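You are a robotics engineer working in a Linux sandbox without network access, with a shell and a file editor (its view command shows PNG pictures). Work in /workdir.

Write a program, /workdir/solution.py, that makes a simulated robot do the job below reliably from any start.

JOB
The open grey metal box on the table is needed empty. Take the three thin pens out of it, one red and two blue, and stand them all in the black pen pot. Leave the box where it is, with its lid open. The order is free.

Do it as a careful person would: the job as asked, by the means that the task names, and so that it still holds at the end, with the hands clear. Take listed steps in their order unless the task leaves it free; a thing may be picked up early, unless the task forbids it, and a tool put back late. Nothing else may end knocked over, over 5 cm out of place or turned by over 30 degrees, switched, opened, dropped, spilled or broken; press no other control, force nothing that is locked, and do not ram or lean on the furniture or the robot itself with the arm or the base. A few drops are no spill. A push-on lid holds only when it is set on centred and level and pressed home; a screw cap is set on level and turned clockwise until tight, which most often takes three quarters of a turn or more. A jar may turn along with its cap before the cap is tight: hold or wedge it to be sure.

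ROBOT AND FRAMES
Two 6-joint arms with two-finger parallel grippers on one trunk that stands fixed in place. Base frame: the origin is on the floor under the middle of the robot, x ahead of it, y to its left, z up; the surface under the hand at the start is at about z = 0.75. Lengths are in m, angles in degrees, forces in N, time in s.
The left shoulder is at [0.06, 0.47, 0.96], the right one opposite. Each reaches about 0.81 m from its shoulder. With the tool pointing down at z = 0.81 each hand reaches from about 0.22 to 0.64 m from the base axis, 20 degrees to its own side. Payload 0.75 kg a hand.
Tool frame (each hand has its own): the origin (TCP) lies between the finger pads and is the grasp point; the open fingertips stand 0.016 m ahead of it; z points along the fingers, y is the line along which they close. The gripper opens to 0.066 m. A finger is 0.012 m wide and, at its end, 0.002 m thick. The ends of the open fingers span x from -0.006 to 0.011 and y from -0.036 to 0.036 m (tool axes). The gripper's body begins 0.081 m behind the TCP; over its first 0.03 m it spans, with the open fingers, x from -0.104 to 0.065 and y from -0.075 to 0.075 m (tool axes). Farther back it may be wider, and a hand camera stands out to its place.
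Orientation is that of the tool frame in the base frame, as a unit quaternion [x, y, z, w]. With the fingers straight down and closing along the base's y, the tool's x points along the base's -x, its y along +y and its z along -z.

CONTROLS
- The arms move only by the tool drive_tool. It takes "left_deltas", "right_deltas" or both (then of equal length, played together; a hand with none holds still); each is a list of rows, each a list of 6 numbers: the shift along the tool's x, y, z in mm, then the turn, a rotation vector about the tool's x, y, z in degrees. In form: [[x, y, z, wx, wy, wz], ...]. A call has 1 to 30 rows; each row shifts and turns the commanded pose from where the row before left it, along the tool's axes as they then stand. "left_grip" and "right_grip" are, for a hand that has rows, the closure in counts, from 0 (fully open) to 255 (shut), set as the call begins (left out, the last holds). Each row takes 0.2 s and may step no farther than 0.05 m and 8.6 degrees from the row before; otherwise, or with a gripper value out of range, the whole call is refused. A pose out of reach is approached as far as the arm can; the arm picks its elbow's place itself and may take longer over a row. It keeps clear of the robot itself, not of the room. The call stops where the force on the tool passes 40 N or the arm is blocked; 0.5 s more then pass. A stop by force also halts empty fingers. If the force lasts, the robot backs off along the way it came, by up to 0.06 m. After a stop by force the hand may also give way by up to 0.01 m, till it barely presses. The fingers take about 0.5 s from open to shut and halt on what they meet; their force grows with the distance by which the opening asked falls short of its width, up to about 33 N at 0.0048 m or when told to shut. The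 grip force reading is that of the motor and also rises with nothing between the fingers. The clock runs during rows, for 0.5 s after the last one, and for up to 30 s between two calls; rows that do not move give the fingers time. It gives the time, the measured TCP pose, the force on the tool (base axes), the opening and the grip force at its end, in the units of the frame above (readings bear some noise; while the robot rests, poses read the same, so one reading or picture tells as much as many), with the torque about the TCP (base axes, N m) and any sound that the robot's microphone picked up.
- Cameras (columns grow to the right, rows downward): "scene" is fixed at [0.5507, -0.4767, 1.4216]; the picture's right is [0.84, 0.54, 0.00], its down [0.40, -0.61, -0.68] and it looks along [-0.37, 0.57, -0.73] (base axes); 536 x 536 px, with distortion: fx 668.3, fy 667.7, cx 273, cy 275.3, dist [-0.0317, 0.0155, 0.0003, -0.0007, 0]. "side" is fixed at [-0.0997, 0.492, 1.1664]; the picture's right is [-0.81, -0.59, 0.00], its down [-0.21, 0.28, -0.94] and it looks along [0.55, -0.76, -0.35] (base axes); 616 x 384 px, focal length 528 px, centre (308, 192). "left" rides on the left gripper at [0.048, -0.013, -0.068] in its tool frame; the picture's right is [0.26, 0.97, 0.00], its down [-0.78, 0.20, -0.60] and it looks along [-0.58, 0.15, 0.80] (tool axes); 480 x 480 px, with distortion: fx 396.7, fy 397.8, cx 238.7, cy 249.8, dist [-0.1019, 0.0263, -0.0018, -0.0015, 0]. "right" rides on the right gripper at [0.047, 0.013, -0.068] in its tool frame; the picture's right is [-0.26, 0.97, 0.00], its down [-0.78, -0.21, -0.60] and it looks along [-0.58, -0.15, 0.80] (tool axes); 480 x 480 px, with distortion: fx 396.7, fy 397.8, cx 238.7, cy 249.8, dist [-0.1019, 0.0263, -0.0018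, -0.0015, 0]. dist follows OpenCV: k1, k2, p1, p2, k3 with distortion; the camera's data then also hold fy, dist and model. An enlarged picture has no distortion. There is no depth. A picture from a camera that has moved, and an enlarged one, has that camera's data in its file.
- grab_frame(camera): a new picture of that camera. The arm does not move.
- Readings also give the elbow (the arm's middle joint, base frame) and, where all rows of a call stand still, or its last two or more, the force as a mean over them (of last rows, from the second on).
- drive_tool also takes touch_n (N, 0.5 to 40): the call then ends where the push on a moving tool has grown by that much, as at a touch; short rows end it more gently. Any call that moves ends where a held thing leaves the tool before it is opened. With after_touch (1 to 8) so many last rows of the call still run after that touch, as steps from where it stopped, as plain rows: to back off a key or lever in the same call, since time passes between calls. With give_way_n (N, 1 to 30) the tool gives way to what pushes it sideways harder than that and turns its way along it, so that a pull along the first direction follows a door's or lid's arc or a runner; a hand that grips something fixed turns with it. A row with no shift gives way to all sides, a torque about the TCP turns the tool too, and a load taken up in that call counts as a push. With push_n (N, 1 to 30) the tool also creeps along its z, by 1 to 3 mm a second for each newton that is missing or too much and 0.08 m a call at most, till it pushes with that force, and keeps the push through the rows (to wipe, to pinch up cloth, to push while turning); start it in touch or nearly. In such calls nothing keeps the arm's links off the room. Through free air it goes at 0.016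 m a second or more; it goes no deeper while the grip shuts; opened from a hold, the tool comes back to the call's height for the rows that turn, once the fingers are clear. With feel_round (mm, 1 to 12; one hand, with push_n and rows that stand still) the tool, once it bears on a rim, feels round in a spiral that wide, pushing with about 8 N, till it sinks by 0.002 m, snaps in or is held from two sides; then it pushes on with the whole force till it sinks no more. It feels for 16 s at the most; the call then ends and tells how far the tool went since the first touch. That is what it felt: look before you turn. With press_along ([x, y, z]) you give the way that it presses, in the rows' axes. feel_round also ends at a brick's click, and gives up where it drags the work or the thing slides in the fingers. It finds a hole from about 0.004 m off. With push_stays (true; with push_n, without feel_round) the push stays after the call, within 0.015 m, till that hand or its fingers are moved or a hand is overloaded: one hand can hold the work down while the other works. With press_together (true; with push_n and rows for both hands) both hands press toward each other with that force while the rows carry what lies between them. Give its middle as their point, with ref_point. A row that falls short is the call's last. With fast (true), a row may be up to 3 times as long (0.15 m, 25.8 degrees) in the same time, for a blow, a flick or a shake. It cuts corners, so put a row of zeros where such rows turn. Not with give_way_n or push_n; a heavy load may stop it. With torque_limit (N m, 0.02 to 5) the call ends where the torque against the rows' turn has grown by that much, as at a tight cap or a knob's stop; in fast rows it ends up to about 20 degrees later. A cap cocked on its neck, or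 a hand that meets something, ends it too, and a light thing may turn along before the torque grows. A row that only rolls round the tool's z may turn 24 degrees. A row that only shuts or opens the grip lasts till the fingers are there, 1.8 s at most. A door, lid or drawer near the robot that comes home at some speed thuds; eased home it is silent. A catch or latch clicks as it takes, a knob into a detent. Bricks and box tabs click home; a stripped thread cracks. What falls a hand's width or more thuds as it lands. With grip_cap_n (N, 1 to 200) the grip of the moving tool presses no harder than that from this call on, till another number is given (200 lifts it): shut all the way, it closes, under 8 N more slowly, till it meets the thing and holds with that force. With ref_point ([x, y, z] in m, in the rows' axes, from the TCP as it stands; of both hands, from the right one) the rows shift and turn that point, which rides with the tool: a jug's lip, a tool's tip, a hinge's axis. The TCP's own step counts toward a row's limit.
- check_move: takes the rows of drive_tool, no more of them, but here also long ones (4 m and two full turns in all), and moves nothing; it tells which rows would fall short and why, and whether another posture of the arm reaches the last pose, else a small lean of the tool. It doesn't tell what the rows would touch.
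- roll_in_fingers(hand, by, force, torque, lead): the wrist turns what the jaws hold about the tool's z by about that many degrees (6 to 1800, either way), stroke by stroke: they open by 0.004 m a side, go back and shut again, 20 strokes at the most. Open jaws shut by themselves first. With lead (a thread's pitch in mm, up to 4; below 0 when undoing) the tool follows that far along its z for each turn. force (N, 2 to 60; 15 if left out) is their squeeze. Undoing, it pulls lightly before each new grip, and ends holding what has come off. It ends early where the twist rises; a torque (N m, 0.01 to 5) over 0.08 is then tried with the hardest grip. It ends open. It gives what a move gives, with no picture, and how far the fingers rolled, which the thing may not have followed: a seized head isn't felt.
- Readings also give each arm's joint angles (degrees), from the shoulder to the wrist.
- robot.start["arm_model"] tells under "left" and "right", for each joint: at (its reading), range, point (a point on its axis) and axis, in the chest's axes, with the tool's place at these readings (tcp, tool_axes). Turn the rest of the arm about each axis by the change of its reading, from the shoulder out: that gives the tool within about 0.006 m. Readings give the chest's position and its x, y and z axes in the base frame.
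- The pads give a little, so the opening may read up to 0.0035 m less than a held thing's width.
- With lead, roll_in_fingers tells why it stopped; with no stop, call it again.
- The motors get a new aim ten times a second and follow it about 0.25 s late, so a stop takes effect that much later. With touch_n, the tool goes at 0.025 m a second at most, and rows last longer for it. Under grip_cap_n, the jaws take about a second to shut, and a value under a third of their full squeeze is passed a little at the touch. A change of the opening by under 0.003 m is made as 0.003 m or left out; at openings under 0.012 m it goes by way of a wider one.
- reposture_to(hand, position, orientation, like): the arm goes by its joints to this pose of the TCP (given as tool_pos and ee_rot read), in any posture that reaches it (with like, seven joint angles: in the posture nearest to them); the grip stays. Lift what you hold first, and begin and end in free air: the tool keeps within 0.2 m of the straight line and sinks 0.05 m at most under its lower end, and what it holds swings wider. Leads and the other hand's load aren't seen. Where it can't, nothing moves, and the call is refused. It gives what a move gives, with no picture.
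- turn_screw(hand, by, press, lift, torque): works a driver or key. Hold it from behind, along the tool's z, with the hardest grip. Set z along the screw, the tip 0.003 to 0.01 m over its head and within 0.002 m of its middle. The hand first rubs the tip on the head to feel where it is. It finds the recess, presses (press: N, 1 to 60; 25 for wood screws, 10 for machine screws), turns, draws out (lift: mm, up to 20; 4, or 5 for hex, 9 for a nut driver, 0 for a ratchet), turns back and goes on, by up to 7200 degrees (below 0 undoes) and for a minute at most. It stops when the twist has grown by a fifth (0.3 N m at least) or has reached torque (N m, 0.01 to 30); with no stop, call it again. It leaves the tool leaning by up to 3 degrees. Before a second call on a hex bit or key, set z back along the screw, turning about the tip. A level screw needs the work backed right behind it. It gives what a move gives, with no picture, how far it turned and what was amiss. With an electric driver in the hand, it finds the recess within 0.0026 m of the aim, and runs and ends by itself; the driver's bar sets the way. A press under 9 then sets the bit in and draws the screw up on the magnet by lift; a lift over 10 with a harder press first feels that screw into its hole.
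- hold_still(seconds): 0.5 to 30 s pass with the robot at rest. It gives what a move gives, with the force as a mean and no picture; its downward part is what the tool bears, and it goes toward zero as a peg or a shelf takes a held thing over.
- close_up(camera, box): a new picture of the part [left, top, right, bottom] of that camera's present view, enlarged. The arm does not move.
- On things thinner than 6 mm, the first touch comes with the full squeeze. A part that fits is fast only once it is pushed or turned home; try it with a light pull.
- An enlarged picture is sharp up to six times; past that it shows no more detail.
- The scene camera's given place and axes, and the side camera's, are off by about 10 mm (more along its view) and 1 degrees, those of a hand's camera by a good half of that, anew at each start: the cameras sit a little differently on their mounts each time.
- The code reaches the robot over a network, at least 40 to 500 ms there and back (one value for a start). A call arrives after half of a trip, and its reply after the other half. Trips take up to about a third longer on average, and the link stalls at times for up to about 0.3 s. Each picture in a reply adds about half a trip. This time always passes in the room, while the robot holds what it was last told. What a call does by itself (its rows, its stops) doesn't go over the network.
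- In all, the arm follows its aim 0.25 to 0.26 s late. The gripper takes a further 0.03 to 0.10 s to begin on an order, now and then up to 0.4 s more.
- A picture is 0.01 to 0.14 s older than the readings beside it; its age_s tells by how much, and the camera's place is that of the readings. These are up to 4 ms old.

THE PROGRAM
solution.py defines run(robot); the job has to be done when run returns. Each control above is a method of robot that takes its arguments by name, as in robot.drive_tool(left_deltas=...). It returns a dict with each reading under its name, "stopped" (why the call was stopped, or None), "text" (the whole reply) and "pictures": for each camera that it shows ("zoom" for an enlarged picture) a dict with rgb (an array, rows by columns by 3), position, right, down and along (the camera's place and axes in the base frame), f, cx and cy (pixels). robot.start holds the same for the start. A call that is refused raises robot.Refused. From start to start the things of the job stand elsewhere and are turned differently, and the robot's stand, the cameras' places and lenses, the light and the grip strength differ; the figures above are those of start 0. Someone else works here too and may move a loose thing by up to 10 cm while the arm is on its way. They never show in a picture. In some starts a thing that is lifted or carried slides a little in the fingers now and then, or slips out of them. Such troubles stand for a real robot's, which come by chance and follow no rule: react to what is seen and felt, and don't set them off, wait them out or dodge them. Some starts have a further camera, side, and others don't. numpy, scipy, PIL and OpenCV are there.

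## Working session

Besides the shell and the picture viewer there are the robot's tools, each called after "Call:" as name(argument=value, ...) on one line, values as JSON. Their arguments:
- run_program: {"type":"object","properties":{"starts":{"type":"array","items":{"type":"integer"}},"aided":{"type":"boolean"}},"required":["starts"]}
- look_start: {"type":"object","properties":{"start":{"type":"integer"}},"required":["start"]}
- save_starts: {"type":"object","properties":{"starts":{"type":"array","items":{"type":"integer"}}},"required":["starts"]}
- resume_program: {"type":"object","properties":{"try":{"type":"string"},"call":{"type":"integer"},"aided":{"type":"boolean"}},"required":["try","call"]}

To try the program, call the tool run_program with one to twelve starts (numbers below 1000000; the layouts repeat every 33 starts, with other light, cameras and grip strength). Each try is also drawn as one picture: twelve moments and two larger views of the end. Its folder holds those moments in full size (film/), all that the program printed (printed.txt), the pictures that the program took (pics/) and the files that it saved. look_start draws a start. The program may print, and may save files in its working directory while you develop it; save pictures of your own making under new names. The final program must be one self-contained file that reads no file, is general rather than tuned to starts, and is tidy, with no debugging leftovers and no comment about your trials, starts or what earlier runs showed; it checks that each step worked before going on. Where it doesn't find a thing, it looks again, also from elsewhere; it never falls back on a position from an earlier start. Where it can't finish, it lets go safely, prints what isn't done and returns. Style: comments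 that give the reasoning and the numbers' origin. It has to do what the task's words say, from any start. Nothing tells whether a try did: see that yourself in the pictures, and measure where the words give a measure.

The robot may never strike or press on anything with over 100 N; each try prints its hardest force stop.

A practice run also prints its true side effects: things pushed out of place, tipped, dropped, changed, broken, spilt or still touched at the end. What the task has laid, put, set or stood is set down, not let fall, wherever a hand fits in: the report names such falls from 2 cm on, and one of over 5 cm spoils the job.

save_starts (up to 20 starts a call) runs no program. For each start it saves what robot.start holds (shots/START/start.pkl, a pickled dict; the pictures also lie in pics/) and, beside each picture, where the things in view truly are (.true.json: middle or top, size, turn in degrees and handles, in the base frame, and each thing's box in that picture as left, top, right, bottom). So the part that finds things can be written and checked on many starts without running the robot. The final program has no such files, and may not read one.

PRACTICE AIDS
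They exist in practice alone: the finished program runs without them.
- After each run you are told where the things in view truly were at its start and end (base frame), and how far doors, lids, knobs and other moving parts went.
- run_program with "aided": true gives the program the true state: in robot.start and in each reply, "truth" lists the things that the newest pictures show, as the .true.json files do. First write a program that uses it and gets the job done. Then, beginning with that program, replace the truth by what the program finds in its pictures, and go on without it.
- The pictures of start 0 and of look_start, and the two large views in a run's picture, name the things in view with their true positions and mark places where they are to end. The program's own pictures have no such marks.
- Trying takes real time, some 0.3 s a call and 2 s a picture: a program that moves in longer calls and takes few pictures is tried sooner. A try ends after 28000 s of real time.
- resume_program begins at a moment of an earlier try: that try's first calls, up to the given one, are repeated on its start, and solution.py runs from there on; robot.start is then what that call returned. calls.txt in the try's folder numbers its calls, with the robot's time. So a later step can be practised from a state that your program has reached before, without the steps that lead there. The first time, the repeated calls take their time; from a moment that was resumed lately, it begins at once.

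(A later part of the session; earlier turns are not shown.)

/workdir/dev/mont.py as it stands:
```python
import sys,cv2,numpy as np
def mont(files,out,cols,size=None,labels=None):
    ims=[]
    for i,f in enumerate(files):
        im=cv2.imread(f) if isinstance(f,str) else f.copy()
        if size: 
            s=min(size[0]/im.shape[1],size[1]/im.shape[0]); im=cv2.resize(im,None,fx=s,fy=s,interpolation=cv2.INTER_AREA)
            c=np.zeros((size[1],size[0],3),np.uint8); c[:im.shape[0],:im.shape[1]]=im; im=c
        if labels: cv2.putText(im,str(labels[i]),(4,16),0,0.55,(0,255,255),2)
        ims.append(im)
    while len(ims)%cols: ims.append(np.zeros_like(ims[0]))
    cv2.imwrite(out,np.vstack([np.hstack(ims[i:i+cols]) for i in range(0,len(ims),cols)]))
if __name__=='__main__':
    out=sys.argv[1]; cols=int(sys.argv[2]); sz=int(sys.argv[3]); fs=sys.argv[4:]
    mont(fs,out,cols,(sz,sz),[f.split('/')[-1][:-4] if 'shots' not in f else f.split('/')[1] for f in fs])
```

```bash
            misses = np.linalg.norm(np.cross(points[:, :, None], sights), axis=-1).min(0)
            return (strain(joint_margin(joints), 10 * DEG) + np.maximum(1 - misses / 0.12, 0).mean(-1)
                    + np.maximum(1 - np.linalg.norm(points, axis=-1).min(0) / 0.2, 0) + 0.1 * abs(places[:, 0] - 0.3))

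        side = np.sign(arm.shoulder[1])
        bounds = np.sort([[0.2, side * 0.40, 1.04], [0.38, side * 0.50, 1.10]], 0)
        return frame(optimise(cost, bounds, 200)[0], turn(Y, np.pi))

    def plan_route(self, arm, goal, hold):
        """Joint angles from here to a goal, by way of two raised poses, wide of everything."""
        ends, spheres = np.array([arm.joints, goal]), hand_spheres(arm.gap)
        if hold is not None:
            spheres = np.r_[spheres, np.c_[carried(hold, pen_spheres()[::3, :3]), [0.01] * 5]]
        # The ends are given, so only less room than there is at the ends counts against a route.
        least_room = min(self.arm_room(arm, ends, spheres).min() - 0.004, 0.012)

        def corners(each):
            ways = [arm.inverse(shifted(arm.forward(end)[0], each[..., 3 * i:3 * i + 3])) for i, end in enumerate(ends)]
            return np.array([ends[0] + 0 * ways[0], *ways, ends[1] + 0 * ways[0]])

        def cost(each):
            stops = corners(each)
            path = np.concatenate([np.linspace(a, b, n) for a, b, n in zip(stops, stops[1:], (4, 16, 4))])
            tools = arm.forward(path)[0]
            room = np.minimum(self.arm_room(arm, path, spheres), tools[..., 2, 3] - TABLE - 0.05)
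            if self.standing:
                room = np.minimum(room, self.room_from_pens(spheres, tools, self.standing_frames()))
            total = (10 * strain(room - least_room, 0.03).mean(0) + IMPOSSIBLE * (room.min(0) < least_room)
                     + IMPOSSIBLE * (joint_margin(stops[1:3]).min(0) < joint_margin(ends).min().clip(max=0))
                     + np.linalg.norm(np.diff(stops, axis=0), axis=-1).sum(0)
                     + 3 * np.linalg.norm(np.diff(tools[..., :3, 3], axis=0), axis=-1).sum(0))
            return total if hold is None else total + 3 * self.overhang(tools @ hold).max(0)

        best, least = optimise(cost, [[-0.1, -0.1, 0] * 2, [0.1, 0.1, 0.2] * 2], 160)
        if least >= IMPOSSIBLE:
            raise Trouble('there is no clear way for the arm')
        stops = corners(best)
        # Steps of at most 4 deg a joint keep the tool's straight rows close to this path.
        return np.concatenate([np.linspace(a, b, int(abs(b - a).max() / (4 * DEG)) + 2)[1:]
                               for a, b in zip(stops, stops[1:])])
E
cat > dev/src/e_job.py <<'E'


# ---------------------------------------------------------------------------- the job

def spread(x, y, z, roll, pitch, yaw):
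    """Standard deviations of a pose, given in mm and deg."""
    return np.array([x / 1000, y / 1000, z / 1000, roll * DEG, pitch * DEG, yaw * DEG])


# As the robot's description gives them.
FIXED_ERROR, HAND_ERROR = spread(9, 9, 9, 1, 1, 1), spread(7, 7, 7, 3.5, 3.5, 3.5)
MOUNT_ERROR, MOVED = spread(6, 4, 7, 0.5, 0.5, 0.5), spread(55, 55, 0, 0, 0, 10)
EXACT, RESTING = spread(*[0.01] * 6), spread(1, 1, 0.5, 0.1, 0.1, 0.5)


def axes_in(picture):
    return Rotation.from_matrix(np.c_[picture['right'], picture['down'], picture['along']]).as_matrix()


def is_good(match):
    return match.share > 0.55 and match.score > 5


class Job:
    def __init__(self, robot):
        self.robot, self.belief = robot, Belief()
        self.planner = Planner(self.belief)
        self.arms = [Arm(robot, 'left'), Arm(robot, 'right')]
        self.fixed = [name for name in ('scene', 'side') if name in robot.start['pictures']]
        for name in self.fixed:
            self.belief.start(name, 0, FIXED_ERROR)
        for arm in self.arms:
            self.belief.start(arm.side, 0, HAND_ERROR)

    # ---- pictures

    def grab(self, camera):
        return self.robot.grab_frame(camera=camera)['pictures'][camera]

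    def calibrate(self, arm):
        """Find where the hand's camera truly sits, from the outline of the fingers."""
        belief = Belief()
        belief.start('mount', 0, MOUNT_ERROR)
        belief.start('fingers', 0, EXACT)
        found = 0
        for gap in (0.03, 0.015, 0.045, 0.022):
            arm.set_gap(gap)
            picture = self.grab(arm.side)
            mount = np.linalg.inv(arm.tool) @ frame(picture['position'], axes_in(picture))
            view = View(picture, 'mount', mount[:3, 3], mount[:3, :3], mount[:3, 3])
            match = Matcher(view, lambda eye, _: finger_outline(eye, arm.gap),
                            *belief.pair('mount', 'fingers')[1:]).best(8000)
            if match.share > 0.8:
                belief.absorb('mount', 'fingers', match)
                found += 1
            if found == 2:
                break
        arm.eye, arm.eye_axes = view.true_pose(belief['mount'])

    def fixed_view(self, camera):
        picture = self.grab(camera)
        eye = np.array(picture['position'], float)
        return View(picture, camera, eye, axes_in(picture), eye)

    def hand_view(self, arm, hold=None):
        """A picture of the hand's camera, without what the fingers and a held pen cover."""
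        camera = arm.tool @ frame(arm.eye, arm.eye_axes)
        view = View(self.grab(arm.side), arm.side, camera[:3, 3], camera[:3, :3], arm.tool[:3, 3])
        parts = []
        for side in (1, -1):
            front, front_edge, back, back_edge = finger_edges(arm.gap, side)
            parts.append([front, back, front + 0.07 * front_edge, back + 0.075 * back_edge,
                          front + 0.07 * front_edge * [1, 0.2, 1]])
        if hold is not None:
            ends = carried(hold, np.array([-PEN_HALF * X, PEN_HALF * X]))
            parts.append([end + side * 0.007 * Y for end in ends for side in (1, -1)])
        for part in parts:
            view.cover(view.pixels(np.zeros(12), carried(arm.tool, np.array(part))))
        return view

    # ---- finding things

    def shape(self, outline_of):
        """An outline without the parts that the box hides."""
        def shape(eye, pose):
            outline = outline_of(eye)
            if 'box' not in self.belief:
                return outline
            points, eye = (to_local(self.belief['box'], to_world(pose, each)) for each in (outline.points, eye))
            return outline.without(behind_box(points, eye))
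        return shape

    def shape_of(self, name):
        if name == 'box':
            return lambda eye, _: box_outline(eye)
        return self.shape(pot_outline if name == 'pot' else lambda eye: pen_outline(eye, self.planner.lying[name]))

    def track(self, view, name):
        """Whether a thing shows where it is believed to be; if so, the belief is sharpened."""
        match = Matcher(view, self.shape_of(name), *self.belief.pair(view.camera, name)[1:]).best(2500)
        if is_good(match):
            self.belief.absorb(view.camera, name, match)
        return is_good(match)

    def seek(self, view, shape, guess, sigma, samples):
        """Look for a thing afresh, round a guess of its pose."""
        trial = Belief()
        trial.slots, trial.mean, trial.cov = dict(self.belief.slots), self.belief.mean.copy(), self.belief.cov.copy()
        trial.start('new', guess, sigma)
        return Matcher(view, shape, *trial.pair(view.camera, 'new')[1:]).best(samples), guess, sigma

    def adopt(self, view, name, match, guess, sigma):
        self.belief.start(name, guess, sigma)
        self.belief.absorb(view.camera, name, match)

    def find(self, view, name):
        """Find box or pot: where it was, else where it may have been moved to, else anywhere."""
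        if name in self.belief:
            if self.track(view, name):
                return True
            guesses = [self.belief[name]]
        else:
            guesses = [np.array([x, y, TABLE, 0, 0, 0]) for x in (0.35, 0.5) for y in np.arange(-0.3, 0.31, 0.15)]
            guesses = [guess for guess in guesses
                       if lookup(view.open, view.pixels(np.r_[self.belief[view.camera], guess], np.zeros((1, 3))))[0]]
        tries = [self.seek(view, self.shape_of(name), guess, MOVED + RESTING, 6000) for guess in guesses]
        best = max(tries, key=lambda each: each[0].score, default=None)
        if best is None or not is_good(best[0]) or best[0].score < {'box': 15, 'pot': 10}[name]:
            return False
        self.adopt(view, name, *best)
        return True

    def pen_guesses(self, view):
        """Colours, poses and uncertainties of pens that would explain the red and blue streaks in view."""
        grid = np.stack(np.meshgrid(np.arange(0.15, 0.8, 0.001), np.arange(-0.6, 0.6, 0.001), [TABLE + 0.008]), -1)[:, :, 0]
        pixels = view.pixels(np.r_[self.belief[view.camera], np.zeros(6)], grid)
        for colour in PENS:
            # Barrels read 0.25 and more, table and box 0.14 at most. Closing bridges the steel ring.
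            mask = lookup((cv2.GaussianBlur(view.channels[colour], (0, 0), 0.7) > 0.2) * view.open, pixels)
            count, labels, stats, _ = cv2.connectedComponentsWithStats(
                cv2.morphologyEx(mask, cv2.MORPH_CLOSE, np.ones((7, 7))))
            for label in np.flatnonzero((stats[:, 4] > 120) & (stats[:, 4] < 2500)):
                points = grid[labels == label]
                middle = points.mean(0)
                along = np.linalg.svd(points - middle, full_matrices=False)[2][0]
                length, width = np.ptp(points @ along), np.ptp(points @ np.cross(Z, along))
                if length < 1.5 * width or length > 0.12:
                    continue
                doubt = 3 + 500 * abs(BARREL_END - BARREL_START - length)  # a part may be hidden
                middle[2] = self.planner.rest_height(middle)
                yield colour, spread(doubt, doubt, 0.7, 0.1, 0.5, 6), [
                    np.r_[middle - way * (BARREL_START + BARREL_END) / 2, 0, 0, np.arctan2(way[1], way[0])]
                    for way in (along, -along)]

    def find_pens(self, view):
        """Add the lying pens in view that are not yet known."""
        lying = self.planner.lying
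        for name in lying:
            self.track(view, name)
        for colour, sigma, guesses in self.pen_guesses(view):
            shape = self.shape(lambda eye: pen_outline(eye, colour))
            best = max((self.seek(view, shape, guess, sigma + FIXED_ERROR * [1, 1, 0, 0, 0, 0], 2500) for guess in guesses),
                       key=lambda each: each[0].score)
            place = best[0].mean[6:9]
            known = any(lying[name] == colour and np.linalg.norm(self.belief[name][:3] - place) < 0.03 for name in lying)
            if is_good(best[0]) and not known and np.linalg.norm(place - self.belief['pot'][:3]) > POT_RADIUS:
                name = next(f'pen {n}' for n in itertools.count() if f'pen {n}' not in lying)
                lying[name] = colour
                self.adopt(view, name, *best)

    def views(self):
        """Views of the table: the fixed cameras' first, then the hands' from place after place."""
        for camera in self.fixed:
            yield self.fixed_view(camera)
        targets = [self.belief[name][:3] for name in ('box', 'pot') if name in self.belief]
        targets += [np.array([x, y, TABLE]) for y in (0.0, 0.2, -0.2, 0.4, -0.4) for x in (0.35, 0.55)]
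        for target in targets:
            plans = [(*self.planner.plan_view(arm, target), arm) for arm in self.arms]
            tool, cost, arm = min(plans, key=lambda plan: plan[1])
            if cost < IMPOSSIBLE:
                self.park(self.other(arm))
                arm.set_gap(FULL_GAP)
                self.travel(arm, tool)
                yield self.hand_view(arm)

    def survey(self):
        """Find the box, the pot and at least one of the pens still to be done."""
        for arm in self.arms:
            self.park(arm)
        self.planner.lying.clear()
        unseen = ['box', 'pot']
        for view in self.views():
            unseen = [name for name in ('box', 'pot') if not self.find(view, name) and name in unseen]
            if not unseen:
                self.find_pens(view)
                if self.planner.lying:
                    return

    # ---- moving

    def other(self, arm):
        return self.arms[arm is self.arms[0]]

    def true_tool(self, arm):
        error = self.belief[arm.side]
        return frame(arm.tool[:3, 3] + error[:3], axes_of(error) @ arm.tool[:3, :3])

    def move(self, arm, path, **options):
        before = arm.joints
        stopped = arm.follow(path, **options)
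        # The hand's error changes with posture: by about 3 mm and 1 deg over half a radian.
        self.belief.fade(arm.side, 0.997 * np.exp(-((arm.joints - before) ** 2).sum() / 4), HAND_ERROR)
        if stopped:
            raise Trouble(f'the {arm.side} arm was stopped: {stopped}')

    def travel(self, arm, tool, hold=None):
        """Go to a distant tool frame, where the hand's error is not known yet."""
        self.move(arm, self.planner.plan_route(arm, arm.inverse(tool), hold), step=0.045)

    def slide(self, arm, tool, pressing=False):
        """Take the true tool straight to a frame nearby."""
        error = self.belief[arm.side]
        shift = tool[:3, 3] - error[:3] - arm.tool[:3, 3]
        twist = Rotation.from_matrix(axes_of(error).T @ tool[:3, :3] @ arm.tool[:3, :3].T).as_rotvec()
        count = int(max(np.linalg.norm(shift) / 0.015, np.linalg.norm(twist) / (3 * DEG))) + 1
        shares = np.linspace(0, 1, count + 1)[1:, None]
        path = arm.inverse(frame(arm.tool[:3, 3] + shares * shift,
                                 Rotation.from_rotvec(shares * twist).as_matrix() @ arm.tool[:3, :3]))
        if joint_margin(path).min() < -4 * DEG or abs(np.diff(np.r_[[arm.joints], path], axis=0)).max() > 40 * DEG:
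            raise Trouble(f'the {arm.side} arm is at the end of its reach')
        self.move(arm, path, pressing=pressing)

    def park(self, arm):
        tool = self.planner.plan_park(arm, np.array(self.robot.start['pictures']['scene']['position']))
        if np.linalg.norm(tool[:3, 3] - arm.tool[:3, 3]) > 0.04:
            self.travel(arm, tool)

    # ---- handling pens

    def check_held(self, arm):
        # A pen is 0.010 m thick, 0.012 with its clip, and the pads give by up to 0.0035.
        if not 0.004 < arm.gap < 0.016:
            raise Trouble(f'there is no pen in the {arm.side} hand')

    def look_at_pen(self, arm, name):
        view = self.hand_view(arm)
        in_box = self.planner.rest_height(self.belief[name][:3]) > TABLE + PEN_RADIUS
        if not self.track(view, 'box') and in_box:
            raise Trouble('the box is not where it was')
        if not self.track(view, name):
            raise Trouble('the pen is not where it was')

    def pick(self, arm, name, grasp):
        """Take a lying pen and lift it. Returns its frame in the tool's."""
        def tool():
            return surface_tool(frame_of(self.belief[name]), hold, grasp[2])

        hold = hold_frame(grasp[0], grasp[1])
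        self.park(self.other(arm))
        arm.set_gap(PICK_GAP)
        self.travel(arm, backed_off(tool(), PICK_LOOKS[0]))
        self.look_at_pen(arm, name)
        self.slide(arm, backed_off(tool(), PICK_LOOKS[1]))
        self.look_at_pen(arm, name)
        self.slide(arm, backed_off(tool(), 0.018))
        # The fingertips must reach the surface; 3 mm too far presses with a few newtons.
        self.slide(arm, shifted(tool(), -0.003 * Z), pressing=True)
        arm.set_gap(0)
        del self.planner.lying[name]
        self.slide(arm, shifted(tool(), LIFT * Z))
        self.check_held(arm)
        return hold

    def stand(self, arm, colour, hold):
        """Stand the held pen in the pot."""
        planner = self.planner
        stand, _ = planner.plan_stand(arm, hold)
        self.travel(arm, planner.stand_tools(arm, hold, stand)[0], hold)
        for _ in range(2):
            if not self.find(self.hand_view(arm, hold), 'pot'):
                raise Trouble('the pot is not in sight')
            self.slide(arm, planner.stand_tools(arm, hold, stand)[0])
        self.slide(arm, planner.stand_tools(arm, hold, stand)[1])
        self.track(self.fixed_view('scene'), 'pot')
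        self.slide(arm, planner.stand_tools(arm, hold, stand)[2])
        self.track(self.hand_view(arm, hold), 'pot')
        look, _, _, tool = planner.stand_tools(arm, hold, stand)
        self.slide(arm, shifted(tool, 0.002 * Z), pressing=True)
        self.check_held(arm)
        arm.set_gap(RELEASE_GAP)
        self.slide(arm, backed_off(tool, 0.07))
        self.slide(arm, look)
        arm.set_gap(FULL_GAP)
        self.track(self.hand_view(arm), 'pot')
        planner.standing.append((colour, shifted(planner.stand_pen(stand), -self.belief['pot'][:3])))

    def lay_down(self, arm, hold):
        """Lay the held pen where the other hand can take it."""
        planner = self.planner
        lay, _ = optimise(lambda each: planner.lay_cost(arm, self.other(arm), hold, each, planner.lying_frames()),
                          planner.lay_range())
        tool = surface_tool(planner.laid_pen(lay), hold, lay[3])
        self.travel(arm, shifted(tool, LIFT * Z), hold)
        self.slide(arm, shifted(tool, 0.015 * Z))
        self.slide(arm, shifted(tool, -0.005 * Z), pressing=True)
        arm.set_gap(PICK_GAP)
        self.slide(arm, backed_off(tool, PICK_LOOKS[0]))

    def next_pen(self):
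        planner = self.planner
        for relay in (False, True):
            plans = [(*planner.plan_pick(arm, name, self.other(arm) if relay else None), arm, name)
                     for name in planner.lying for arm in self.arms]
            grasp, cost, arm, name = min(plans, key=lambda plan: plan[1])
            if cost < IMPOSSIBLE:
                break
        else:
            raise Trouble('no hand can take a pen')
        colour = planner.lying[name]
        hold = self.pick(arm, name, grasp)
        if relay:
            self.lay_down(arm, hold)
            planner.lying.clear()
        else:
            self.stand(arm, colour, hold)

    def do(self):
        for arm in self.arms:
            self.calibrate(arm)
        for _ in range(8):
            if len(self.planner.standing) == 3:
                break
            if not self.planner.lying:
                self.survey()
            self.next_pen()


def run(robot):
    Job(robot).do()
E
cat > dev/src/z_dev.py <<'E'


# ======== development only
import pickle, time, traceback, os
_out = open('say.txt', 'w', buffering=1)
def say(*a): print(*a, file=_out)
np.set_printoptions(precision=1, suppress=True, linewidth=220)
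_U = np.r_[[1e3] * 3, [57.3] * 3]
_log, _views, _ctx = [], [], dict(truth=None, t0=time.time(), clock=0)
class _Spy:
    def __init__(s, robot):
        s._r = robot; s.start = robot.start; s.Refused = robot.Refused; _log.append(('start', {}, robot.start))
    def __getattr__(s, name):
        def call(**kw):
            r = getattr(s._r, name)(**kw); _log.append((name, kw, r)); _ctx['clock'] = r.get('clock', 0)
            if r.get('truth'): _ctx['truth'] = r['truth']
            if r.get('stopped'): say('   STOPPED', r['stopped'])
            if r.get('sound') or 'sound' in r.get('text', '') : say('   SOUND', [l for l in r['text'].split('\n') if 'sound' in l])
            return r
        return call
def _wrap(cls, name, after):
    f = getattr(cls, name)
    def g(s, *a, **k):
        r = f(s, *a, **k); after(s, r, *a, **k); return r
    setattr(cls, name, g)
def _enter(cls, name, text):
    f = getattr(cls, name)
    def g(s, *a, **k):
        say(f'[{len(_log) - 1} t={_ctx["clock"]:.0f}] {name}', text(s, *a, **k)); return f(s, *a, **k)
    setattr(cls, name, g)
def _canvas(v):
    if not _views or _views[-1][0] is not v:
        _flush()
        im = np.clip(v.rgb[..., ::-1] * 1.4, 0, 255).astype(np.uint8).copy(); im[v.open == 0] = im[v.open == 0] * 0.7
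        _views.append((v, im, len(_log) - 1))
    return _views[-1][1]
def _flush():
    while _views:
        v, im, n = _views.pop(); cv2.putText(im, f'{n} {v.camera}', (4, 16), 0, 0.55, (0, 255, 255), 2); cv2.imwrite(f'v{n:03d}.jpg', im)
def _matched(s, m, samples):
    im = _canvas(s.view); d = np.linalg.solve(s.root, m.mean - s.mean); s.trace(d)
    if m.score > 3:
        for u in s.pixels(d):
            if np.abs(u).max() < 2000: cv2.circle(im, tuple(int(x) for x in np.round(u * 8)), 6, (0, 255, 0) if is_good(m) else (255, 0, 255), -1, cv2.LINE_AA, 3)
        say(f'   fit@{len(_log) - 1} {s.view.camera} {sorted(set(s.outline.kinds))[-1] if len(s.outline.kinds) else ""} sc {m.score:.1f} sh {m.share:.2f} chi {np.linalg.norm(d):.1f} cam', m.mean[:6] * _U, 'obj', m.mean[6:] * _U)
    else: say(f'   fit@{len(_log) - 1} none {m.score:.1f} {m.share:.2f}')
_wrap(Matcher, 'best', _matched)
def _followed(s, r, path, **k):
    want = s.forward(path[-1])[0]
    say(f'   go@{len(_log) - 1} {s.side} n{len(path)} p', s.tool[:3, 3] * 1e3, 'err', (s.tool[:3, 3] - want[:3, 3]) * 1e3, 'dq', (s.joints - path[-1]) / DEG, 'q', np.round(s.joints / DEG).astype(int), 'lead', s.lead / DEG, 'F', _log[-1][2][s.side + '_force'], 'gap', s.gap)
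_wrap(Arm, 'follow', _followed)
_wrap(Arm, 'set_gap', lambda s, r, g: say(f'   gap@{len(_log) - 1}', s.side, g, '->', s.gap))
_wrap(Planner, 'plan_stand', lambda s, r, *a, **k: say('   plan_stand', r[0] * [57.3, 57.3, 57.3, 1e3, 1e3], 'cost %.2f' % r[1]))
_wrap(Planner, 'plan_pick', lambda s, r, arm, name, taker=None: r[1] < 100 and say('   plan_pick', arm.side, name, bool(taker), r[0] * [57.3, 1e3, 57.3], 'cost %.2f' % r[1]))
def _truth(s, r, *a, **k):
    if _ctx['truth']: say('   truth', [(t['name'][-3:], t['centre'], t['yaw'], t['tilt']) for t in _ctx['truth'] if t['name'] in ('pen', 'pen pot', 'cash box') and 'centre' in t]); _ctx['truth'] = None
_wrap(Job, 'grab', _truth)
_enter(Job, 'pick', lambda s, arm, name, grasp, *a: f'{arm.side} {name} {s.planner.lying[name]} {s.belief[name] * _U} {grasp * [57.3, 1e3, 57.3]}')
for _n in ('stand', 'lay_down', 'survey', 'recover', 'put_away'):
    if hasattr(Job, _n): _enter(Job, _n, lambda s, *a, **k: '')
_init = Trouble.__init__
def _trouble(s, *a): say(f'[{len(_log) - 1}] TROUBLE', *a); _ctx.setdefault('troubles', []).append(f'{len(_log) - 1}:{a[0][:60]}'); _init(s, *a)
Trouble.__init__ = _trouble
_run = run
def run(robot):
    try: _run(_Spy(robot))
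    except Exception:
        say(traceback.format_exc()); print(traceback.format_exc()[-300:])
    finally:
        _flush(); pickle.dump(_log, open('log.pkl', 'wb'))
        print(f'calls {len(_log) - 1} clock {_ctx["clock"]:.0f} real {time.time() - _ctx["t0"]:.0f}', _ctx.get('troubles', ''))
E
cat > dev/build.sh <<'E'
#!/bin/sh
cd /workdir
if [ "$1" = final ]; then cat dev/src/[a-e]_*.py > solution.py; else cat dev/src/[a-e]_*.py dev/src/z_dev.py > solution.py; fi
python -m py_compile solution.py && wc -l solution.py
E
chmod +x dev/build.sh; dev/build.sh
cat > dev/fake.py <<'E'
# dry run: perfect arm, start pictures only (checks for exceptions up to the first look)
import sys,pickle,os,numpy as np
os.makedirs('/tmp/dry',exist_ok=True);src=open('/workdir/solution.py').read();d=pickle.load(open(f'/workdir/shots/{sys.argv[1]}/start.pkl','rb'));os.chdir('/tmp/dry')
exec(src)
class R:
    Refused=RuntimeError
    def __init__(s): s.start=d;s.r={k:v for k,v in d.items()}
    def drive_tool(s,**k):
        for h in('left','right'):
            for row in k.get(h+'_deltas',[]):
                assert np.linalg.norm(row[:3])<50 and np.linalg.norm(row[3:])<8.6
                Q=Rotation.from_quat(s.r[h+'_ee_rot']);s.r[h+'_tool_pos']=list(s.r[h+'_tool_pos']+Q.apply(row[:3])/1e3);s.r[h+'_ee_rot']=list((Q*Rotation.from_rotvec(row[3:],degrees=True)).as_quat())
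        return dict(s.r,stopped=None,text='')
    def grab_frame(s,camera): return dict(s.r,stopped=None,text='')
run(R())
E
python dev/fake.py 0; cut -c1-220 /tmp/dry/say.txt | head -70
```

```text
1222 solution.py
"<string>", line 1217, in run
  File "<string>", line 1151, in run
  File "<string>", line 1147, in do
  File "<string>", line 1132, in next_pen
  File "<string>", line 1180, in g
  File "<string>", line 1074, in pick
  File "<string>", line 1061, in look_at_pen
Trouble: the box is not where it was

calls 14 clock 0 real 9 ['14:the box is not where it was']
   gap@1 left 0.03 -> 0.066
   fit@2 mount dark step sc 23.3 sh 0.99 chi 1.9 cam [ 8.1  0.3 -5.6 -0.5  0.1  0.3] obj [-0. -0.  0.  0. -0. -0.]
   gap@3 left 0.015 -> 0.066
   fit@4 mount dark step sc 25.1 sh 0.99 chi 0.3 cam [ 8.1  0.2 -5.7 -0.5  0.2  0.3] obj [-0. -0.  0.  0. -0. -0.]
   gap@5 right 0.03 -> 0.066
   fit@6 mount dark step sc 22.8 sh 0.98 chi 0.7 cam [ 0.6  2.1  0.7  0.2  0.  -0.1] obj [-0. -0. -0. -0. -0.  0.]
   gap@7 right 0.015 -> 0.066
   fit@8 mount dark step sc 23.0 sh 0.98 chi 0.3 cam [ 0.6  2.3  0.7  0.3  0.  -0. ] obj [-0. -0. -0. -0. -0. -0.]
[8 t=0] survey 
   go@9 left n13 p [ 292.8  414.2 1064.8] err [-7.2  3.1  3.4] dq [ 0.3 -1.8  0.8  0.   0.5  0.5] q [-13 -23 112   0  91 -13] lead [0. 0. 0. 0. 0. 0.] F [-0.1, 0.7, -0.6] gap 0.066
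   go@10 right n15 p [ 295.6 -448.3 1081.8] err [-4.4 -1.7  3.3] dq [-0.3 -1.8  0.8 -0.  -0.5 -0.5] q [  5 -24 109   0  93   5] lead [ 0.  0.  0.  0. -0.  0.] F [0.9, 0.6, 0.0] gap 0.066
   fit@11 scene light line sc 20.4 sh 0.58 chi 3.5 cam [-0.8 -4.7  8.4 -0.5 -0.   0.2] obj [381.8  30.2 750.    0.    0.    1.4]
   fit@11 scene light line sc 21.7 sh 0.57 chi 2.6 cam [ -1.3  -0.9 -16.4   0.9  -1.1   0.2] obj [400.9  36.6 750.1  -0.    0.    1.8]
   fit@11 scene light line sc 23.5 sh 0.58 chi 2.3 cam [-0.9  2.9  7.8 -0.4 -0.  -0. ] obj [384.2  39.2 750.    0.    0.    1.2]
   fit@11 scene light line sc 14.6 sh 0.58 chi 4.8 cam [-0.9  6.6  7.  -0.3  0.  -0.1] obj [384.9  44.  750.    0.    0.    1. ]
   fit@11 scene light line sc 10.7 sh 0.52 chi 4.4 cam [  2.9  -3.7 -22.   -1.1   1.   -0.2] obj [387.9  -7.2 750.1  -0.   -0.    0.8]
   fit@11 scene light line sc 20.7 sh 0.57 chi 2.9 cam [  2.4  -1.  -16.1   0.9  -1.1  -0.2] obj [408.6  37.7 750.   -0.    0.    1.4]
   fit@11 scene light line sc 19.0 sh 0.57 chi 3.4 cam [  2.4   2.8 -15.8   0.8  -1.1  -0.4] obj [408.9  41.8 750.   -0.    0.    1.3]
   fit@11 scene dark step sc 21.4 sh 0.81 chi 2.5 cam [-1.2  3.1 -0.5  0.1  0.2 -0. ] obj [ 363.7 -163.1  750.2   -0.    -0.    -0. ]
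   fit@11 scene dark step sc 17.0 sh 0.81 chi 3.8 cam [-1.2  6.8 -0.8  0.1  0.2 -0.1] obj [ 364.4 -158.8  750.2   -0.    -0.    -0. ]
   fit@11 none -3.6 0.23
   fit@11 none -3.9 0.30
   fit@11 scene dark step sc 18.2 sh 0.81 chi 3.5 cam [ 2.4  3.1 -0.8  0.1  0.2 -0.2] obj [ 368.7 -162.2  750.2   -0.    -0.    -0. ]
   fit@11 scene dark step sc 14.6 sh 0.82 chi 4.5 cam [ 2.4  6.7 -0.9  0.1  0.2 -0.4] obj [ 369.4 -157.9  750.2   -0.    -0.    -0. ]
   fit@11 none 0.8 0.45
   fit@11 scene red step sc 6.5 sh 0.53 chi 0.2 cam [-0.6  3.5 -0.5  0.1  0.2 -0.1] obj [340.7  45.1 759.   -0.    0.  179.3]
   fit@11 scene red step sc 17.9 sh 0.84 chi 0.4 cam [-1.2  3.3 -0.7  0.1  0.2 -0.1] obj [383.3  44.3 759.1   0.    0.1   0.1]
   fit@11 scene dark step sc 17.4 sh 0.82 chi 0.4 cam [-1.1  3.3 -1.   0.1  0.2 -0.1] obj [384.9  -5.8 759.1   0.    0.1   0.2]
   fit@11 scene dark step sc 5.5 sh 0.49 chi 0.4 cam [-0.8  3.5 -0.8  0.1  0.2 -0.2] obj [342.6  -5.6 759.   -0.    0.  180.2]
   fit@11 scene dark step sc 16.8 sh 0.81 chi 0.6 cam [-0.7  3.1 -1.2  0.1  0.2 -0.2] obj [384.6  94.5 759.1   0.    0.   -0.1]
   fit@11 none 2.4 0.38
   plan_pick left pen 0 False [ 17.4 -40.9  -0. ] cost 0.45
   plan_pick right pen 0 False [  7.3 -49.7   6.6] cost 0.43
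   plan_pick left pen 1 False [ 14.3 -44.9  -1.1] cost 0.36
   plan_pick right pen 1 False [  7.5 -47.7   1.3] cost 0.08
   plan_pick left pen 2 False [ 15.9 -41.   -0.7] cost 0.32
   plan_pick right pen 2 False [ 12.2 -40.3  14.7] cost 1.52
[11 t=0] pick right pen 1 blue [386.2  -5.8 759.1   0.    0.1   0.1] [  7.5 -47.7   1.3]
   gap@12 right 0.028 -> 0.066
   go@13 right n17 p [325.2  -4.3 897.3] err [ 1.1  4.7 -3.7] dq [ 0.3  0.9 -0.8 -0.5 -0.5  0.5] q [63 37 67 -7 72 65] lead [ 0.  0.  0.  0.  0. -0.] F [0.9, 0.6, 0.0] gap 0.066
   fit@14 none -4.3 0.24
[14] TROUBLE the box is not where it was
Traceback (most recent call last):
  File "<string>", line 1217, in run
  File "<string>", line 1151, in run
  File "<string>", line 1147, in do
  File "<string>", line 1132, in next_pen
  File "<string>", line 1180, in g
  File "<string>", line 1074, in pick
  File "<string>", line 1061, in look_at_pen
Trouble: the box is not where it was
```

Call:
run_program(starts=[0], aided=true)

```text
start 0: the program ran to its end; ended at 45 s after 23 calls; force stops 0; side effects: none; picture: runs/008_start0/film.png
truly, at the start (base frame, m): pen middle [0.4, 0.0, 0.759], turned 0.0 degrees; pen pot top [0.377, -0.154, 0.754], turned -100.0 degrees; pen middle [0.4, 0.05, 0.759], turned 0.0 degrees; pen middle [0.4, 0.1, 0.759], turned 0.0 degrees; cash box hook middle [0.309, 0.139, 0.782], turned to 70.0 degrees (shut 0.0, open 70.0); pen pot middle [0.377, -0.154, 0.799], turned -100.0 degrees; cash box lid middle [0.53, 0.05, 0.883], turned to 105.0 degrees (shut 0.0, open 105.0); cash box middle [0.402, 0.05, 0.776], turned -90.0 degrees; left drawer of the table middle [0.498, 0.26, 0.655], slid to 0.0 (shut 0.0, open 0.31); right drawer of the table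 middle [0.498, -0.34, 0.655], slid to 0.0 (shut 0.0, open 0.31)
truly, at the end (base frame, m): pen middle [0.381, -0.038, 0.78], turned -1.0 degrees; pen pot top [0.377, -0.154, 0.754], turned -100.0 degrees; pen middle [0.4, 0.05, 0.759], turned 0.0 degrees; pen middle [0.4, 0.1, 0.759], turned 0.0 degrees; pen pot middle [0.377, -0.154, 0.799], turned -100.0 degrees; cash box middle [0.402, 0.05, 0.776], turned -90.0 degrees; cash box lid middle [0.53, 0.05, 0.883], turned to 105.0 degrees (shut 0.0, open 105.0); cash box hook middle [0.309, 0.139, 0.782], turned to 70.0 degrees (shut 0.0, open 70.0); right drawer of the table middle [0.498, -0.34, 0.655], slid to 0.0 (shut 0.0, open 0.31)
truly, parts that move: cash box hook turns from 0 (shut) to 70 (open) degrees: 70 at the start, 70 to 70 on the way, 70 at the end; cash box lid turns from 0 (shut) to 105 (open) degrees: 105 at the start, 105 to 105 on the way, 105 at the end; left drawer of the table slides from 0 (shut) to 310 (open) mm: 0 at the start, 0 to 0 on the way, 0 at the end; right drawer of the table slides from 0 (shut) to 310 (open) mm: 0 at the start, 0 to 0 on the way, 0 at the end
^^^^^^^^^^^^^^^^^^^^^^^^^^^^^^^^^^^^^^^^^^^
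  File "solution.py", line 1026, in move
    raise Trouble(f'the {arm.side} arm was stopped: {stopped}')
<run_path>.Trouble: the right arm was stopped: stopped in row 5 (right hand): the held thing left the tool; the commanded pose is now the measured one

calls 23 clock 44 real 44 ['23:the right arm was stopped: stopped in row 5 (right hand): th']
```

```bash
cd /workdir && cut -c1-250 runs/008_start0/say.txt | grep -v 'fit@11' | head -60; ls runs/008_start0 runs/008_start0/film; python dev/mont.py pics/m.png 4 450 runs/008_start0/v*.jpg runs/008_start0/film/*1[01]*
```

```text
   gap@1 left 0.03 -> 0.03
   truth [('pen', [0.4, 0.0, 0.759], 0.0, 0), ('pen', [0.4, 0.05, 0.759], 0.0, 0), ('pen', [0.4, 0.1, 0.759], 0.0, 0), ('pot', [0.377, -0.154, 0.799], -100.0, 0), ('box', [0.402, 0.05, 0.776], -90.0, 0)]
   fit@2 mount dark step sc 21.9 sh 0.92 chi 1.7 cam [ 8.   0.5 -4.8 -0.4  0.   0.2] obj [-0. -0.  0.  0.  0. -0.]
   gap@3 left 0.015 -> 0.015
   truth [('pen', [0.4, 0.0, 0.759], 0.0, 0), ('pen', [0.4, 0.05, 0.759], 0.0, 0), ('pen', [0.4, 0.1, 0.759], 0.0, 0), ('pot', [0.377, -0.154, 0.799], -100.0, 0), ('box', [0.402, 0.05, 0.776], -90.0, 0)]
   fit@4 mount dark step sc 17.3 sh 0.78 chi 1.4 cam [ 7.9  0.6 -5.2 -0.4  0.1  0.3] obj [-0. -0.  0.  0. -0. -0.]
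   gap@5 left 0.045 -> 0.045
   truth [('pen', [0.4, 0.0, 0.759], 0.0, 0), ('pen', [0.4, 0.05, 0.759], 0.0, 0), ('pen', [0.4, 0.1, 0.759], 0.0, 0), ('pot', [0.377, -0.154, 0.799], -100.0, 0), ('box', [0.402, 0.05, 0.776], -90.0, 0)]
   fit@6 mount dark step sc 24.9 sh 0.98 chi 1.4 cam [ 8.1  0.3 -5.4 -0.5  0.   0.2] obj [-0. -0.  0.  0. -0. -0.]
   gap@7 right 0.03 -> 0.03
   truth [('pen', [0.4, 0.0, 0.759], 0.0, 0), ('pen', [0.4, 0.05, 0.759], 0.0, 0), ('pen', [0.4, 0.1, 0.759], 0.0, 0), ('pot', [0.377, -0.154, 0.799], -100.0, 0), ('box', [0.402, 0.05, 0.776], -90.0, 0)]
   fit@8 mount dark step sc 20.8 sh 0.85 chi 0.5 cam [ 0.6  1.9  0.8  0.1 -0.  -0. ] obj [-0. -0. -0. -0.  0.  0.]
   gap@9 right 0.015 -> 0.015
   truth [('pen', [0.4, 0.0, 0.759], 0.0, 0), ('pen', [0.4, 0.05, 0.759], 0.0, 0), ('pen', [0.4, 0.1, 0.759], 0.0, 0), ('pot', [0.377, -0.154, 0.799], -100.0, 0), ('box', [0.402, 0.05, 0.776], -90.0, 0)]
   fit@10 mount dark step sc 20.7 sh 0.85 chi 0.4 cam [ 0.6  2.1  0.7  0.2 -0.  -0. ] obj [-0. -0. -0. -0.  0. -0.]
[10 t=0] survey 
   go@11 left n13 p [ 296.2  414.2 1065. ] err [-3.8  3.   3.7] dq [ 1.2 -1.   0.2 -0.9  0.6  1.5] q [-13 -22 111  -1  91 -12] lead [-0.9 -0.8  0.6  0.9 -0.1 -1. ] F [11.4, -4.0, 4.9] gap 0.045
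   go@12 right n15 p [ 298.5 -447.7 1079.5] err [-1.5 -1.1  1. ] dq [-1.  -0.9  0.6  1.  -0.6 -1.1] q [  5 -23 109   1  93   4] lead [ 0.7 -0.9  0.2 -1.   0.1  0.6] F [11.8, 2.4, 7.2] gap 0.015
   truth [('pen', [0.4, 0.0, 0.759], 0.0, 0), ('pen', [0.4, 0.05, 0.759], 0.0, 0), ('pen', [0.4, 0.1, 0.759], 0.0, 0), ('pot', [0.377, -0.154, 0.799], -100.0, 0)]
   fit@13 scene light line sc 23.5 sh 0.65 chi 4.1 cam [ -1.3  -4.7 -17.6   0.8  -0.9   0.3] obj [398.5  31.6 750.1  -0.    0.    1.9]
   fit@13 scene light line sc 30.7 sh 0.64 chi 1.7 cam [-0.9 -0.8 11.  -0.8 -0.   0.1] obj [383.3  30.7 750.    0.    0.    1.1]
   fit@13 scene light line sc 32.4 sh 0.67 chi 2.2 cam [-0.9  2.9  2.5 -0.3  0.1 -0. ] obj [383.8  37.5 750.    0.    0.    0.9]
   fit@13 scene light line sc 20.5 sh 0.65 chi 4.9 cam [-0.9  6.7  9.5 -0.7 -0.1 -0.1] obj [385.9  40.  750.    0.    0.    0.9]
   fit@13 scene light line sc 14.0 sh 0.54 chi 4.1 cam [  2.8  -3.6 -17.1  -1.4   0.7  -0.2] obj [390.9  -9.1 750.1  -0.   -0.    0. ]
   fit@13 scene light line sc 30.1 sh 0.65 chi 2.4 cam [ 2.8 -0.9  9.2 -0.7 -0.  -0.3] obj [390.3  33.3 750.    0.   -0.    0.7]
   fit@13 scene light line sc 28.7 sh 0.65 chi 3.0 cam [ 2.8  2.9  7.4 -0.6  0.  -0.4] obj [391.4  37.6 750.    0.   -0.    0.6]
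   fit@13 scene dark step sc 24.3 sh 0.84 chi 1.8 cam [-1.2  3.2 -4.4  0.1  0.3 -0. ] obj [ 363.7 -164.4  750.1   -0.     0.    -0. ]
   fit@13 scene dark step sc 19.9 sh 0.83 chi 3.4 cam [-1.3  6.9 -4.5  0.1  0.3 -0.1] obj [ 364.3 -160.2  750.1   -0.     0.    -0. ]
   fit@13 none -6.3 0.14
   fit@13 none -10.8 0.07
   fit@13 scene dark step sc 21.8 sh 0.85 chi 3.0 cam [ 2.4  3.2 -4.5  0.1  0.3 -0.2] obj [ 368.6 -163.7  750.1   -0.     0.    -0. ]
   fit@13 scene dark step sc 17.6 sh 0.85 chi 4.2 cam [ 2.3  6.8 -4.7  0.1  0.3 -0.4] obj [ 369.2 -159.4  750.1   -0.    -0.     0. ]
   fit@13 none 0.8 0.45
   fit@13 scene red step sc 17.7 sh 0.83 chi 0.3 cam [-1.   3.4 -4.6  0.1  0.3 -0.1] obj [383.4  41.9 759.1   0.    0.   -0. ]
   fit@13 scene red step sc 5.7 sh 0.50 chi 0.3 cam [-0.6  3.5 -4.4  0.1  0.3 -0.1] obj [341.2  42.6 759.    0.    0.  179.7]
   fit@13 scene dark step sc 5.9 sh 0.51 chi 0.4 cam [-0.7  3.7 -4.6  0.1  0.3 -0.2] obj [342.7  -7.7 759.    0.    0.  180.2]
   fit@13 scene dark step sc 17.4 sh 0.82 chi 0.4 cam [-0.9  3.4 -4.8  0.1  0.3 -0.1] obj [384.7  -8.  759.1   0.    0.    0.1]
   fit@13 scene dark step sc 5.4 sh 0.49 chi 0.5 cam [-0.7  3.5 -4.8  0.1  0.3 -0.2] obj [341.6  92.3 759.    0.    0.  179.8]
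   fit@13 scene dark step sc 17.0 sh 0.81 chi 0.4 cam [-0.9  3.3 -5.   0.1  0.3 -0.2] obj [383.8  91.8 759.1   0.    0.   -0.2]
   plan_pick left pen 0 False [ 14.  -43.5  -0.4] cost 0.38
   plan_pick right pen 0 False [  7.3 -48.7   6. ] cost 0.39
   plan_pick left pen 1 False [ 17.2 -39.7  -0.5] cost 0.52
   plan_pick right pen 1 False [ 10.9 -45.3  -1.4] cost 0.10
   plan_pick left pen 2 False [ 17.9 -41.   -1.5] cost 0.57
   plan_pick right pen 2 False [  9.1 -43.5  14.2] cost 1.48
[13 t=0] pick right pen 1 blue [385.4  -7.9 759.1   0.    0.    0. ] [ 10.9 -45.3  -1.4]
   gap@14 right 0.028 -> 0.028
   go@15 right n19 p [319.9  -2.8 900.7] err [3.  1.8 0.5] dq [-0.   0.4 -0.8 -0.6  0.1  0.2] q [ 65  37  66 -11  74  68] lead [ 0.3  0.5  0.   0.1 -0.6  0.3] F [-8.1, -19.7, 0.2] gap 0.028
   truth [('pen', [0.4, 0.0, 0.759], 0.0, 0), ('pen', [0.4, 0.05, 0.759], 0.0, 0), ('pen', [0.4, 0.1, 0.759], 0.0, 0), ('box', [0.402, 0.05, 0.776], -90.0, 0), ('pot', [0.377, -0.154, 0.799], -100.0, 0)]
   fit@16 right light line sc 11.3 sh 0.64 chi 1.9 cam [-4.8 -6.4  6.2 -0.9  0.4 -2. ] obj [389.1  44.9 749.8   0.   -0.    0.6]
   fit@16 right dark step sc 9.7 sh 0.97 chi 2.2 cam [-4.8 -7.2  4.8 -1.   0.  -1.9] obj [389.1  -2.4 758.4   0.    0.1  -0.3]
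   go@17 right n6 p [331.3  12.1 826.9] err [-7.5  5.3  0.8] dq [ 0.9 -0.2  0.1  0.1 -0.4  1.2] q [ 64  45  66 -11  64  67] lead [-0.2  0.6 -0.1  0.4 -0.3 -0.6] F [-5.9, -11.6, 3.8] gap 0.028
   truth [('pen', [0.4, 0.0, 0.759], 0.0, 0), ('pen', [0.4, 0.05, 0.759], 0.0, 0), ('pen', [0.4, 0.1, 0.759], 0.0, 0), ('box', [0.402, 0.05, 0.776], -90.0, 0), ('pot', [0.377, -0.154, 0.799], -100.0, 0)]
   fit@18 right light line sc 7.3 sh 0.77 chi 2.7 cam [-5.5 -7.4  1.2 -1.4 -1.  -1.2] obj [389.9  45.4 750.1   0.   -0.    0.5]
   fit@18 right dark step sc 20.3 sh 0.99 chi 2.3 cam [-5.3 -6.   0.7 -1.6 -1.1 -1.6] obj [390.   -2.9 759.    0.    0.1  -0.1]
   go@19 right n3 p [349.1   4.9 792. ] err [1.1 1.  2.4] dq [-0.1 -0.2 -0.   0.3 -0.2 -0.3] q [62 48 66 -9 60 64] lead [-0.1  0.8  0.3  0.2 -0.1 -0.3] F [0.7, 2.7, 4.8] gap 0.028
   go@20 right n2 p [351.6   2.7 772. ] err [ 0.2 -0.7  3.1] dq [ 0.  -0.3  0.  -0.2  0.4 -0.3] q [ 61  51  66 -10  59  65] lead [-0.1  0.8 -0.1 -0.5 -0.1  0.3] F [-10.5, -17.8, 9.9] gap 0.0276
   gap@21 right 0 -> 0.0108
   go@22 right n6 p [349.4  -1.1 838.4] err [ -2.   -4.5 -13.5] dq [-0.   1.1  0.5 -0.1 -0.   0.1] q [61 45 64 -9 68 63] lead [-0.  -2.  -0.7  0.3  0.5 -0.4] F [0.2, 0.1, -8.3] gap 0.0108
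[22 t=42] stand 
runs/008_start0:
calls.txt
film
film.png
log.pkl
pics
printed.txt
say.txt
solution.py
v002.jpg
v004.jpg
v006.jpg
v008.jpg
v010.jpg
v013.jpg
v016.jpg
v018.jpg

runs/008_start0/film:
00_0s.png
01_6s.png
02_6s.png
03_14s.png
04_18s.png
05_18s.png
06_27s.png
07_27s.png
08_34s.png
09_40s.png
10_40s.png
11_45s.png
```

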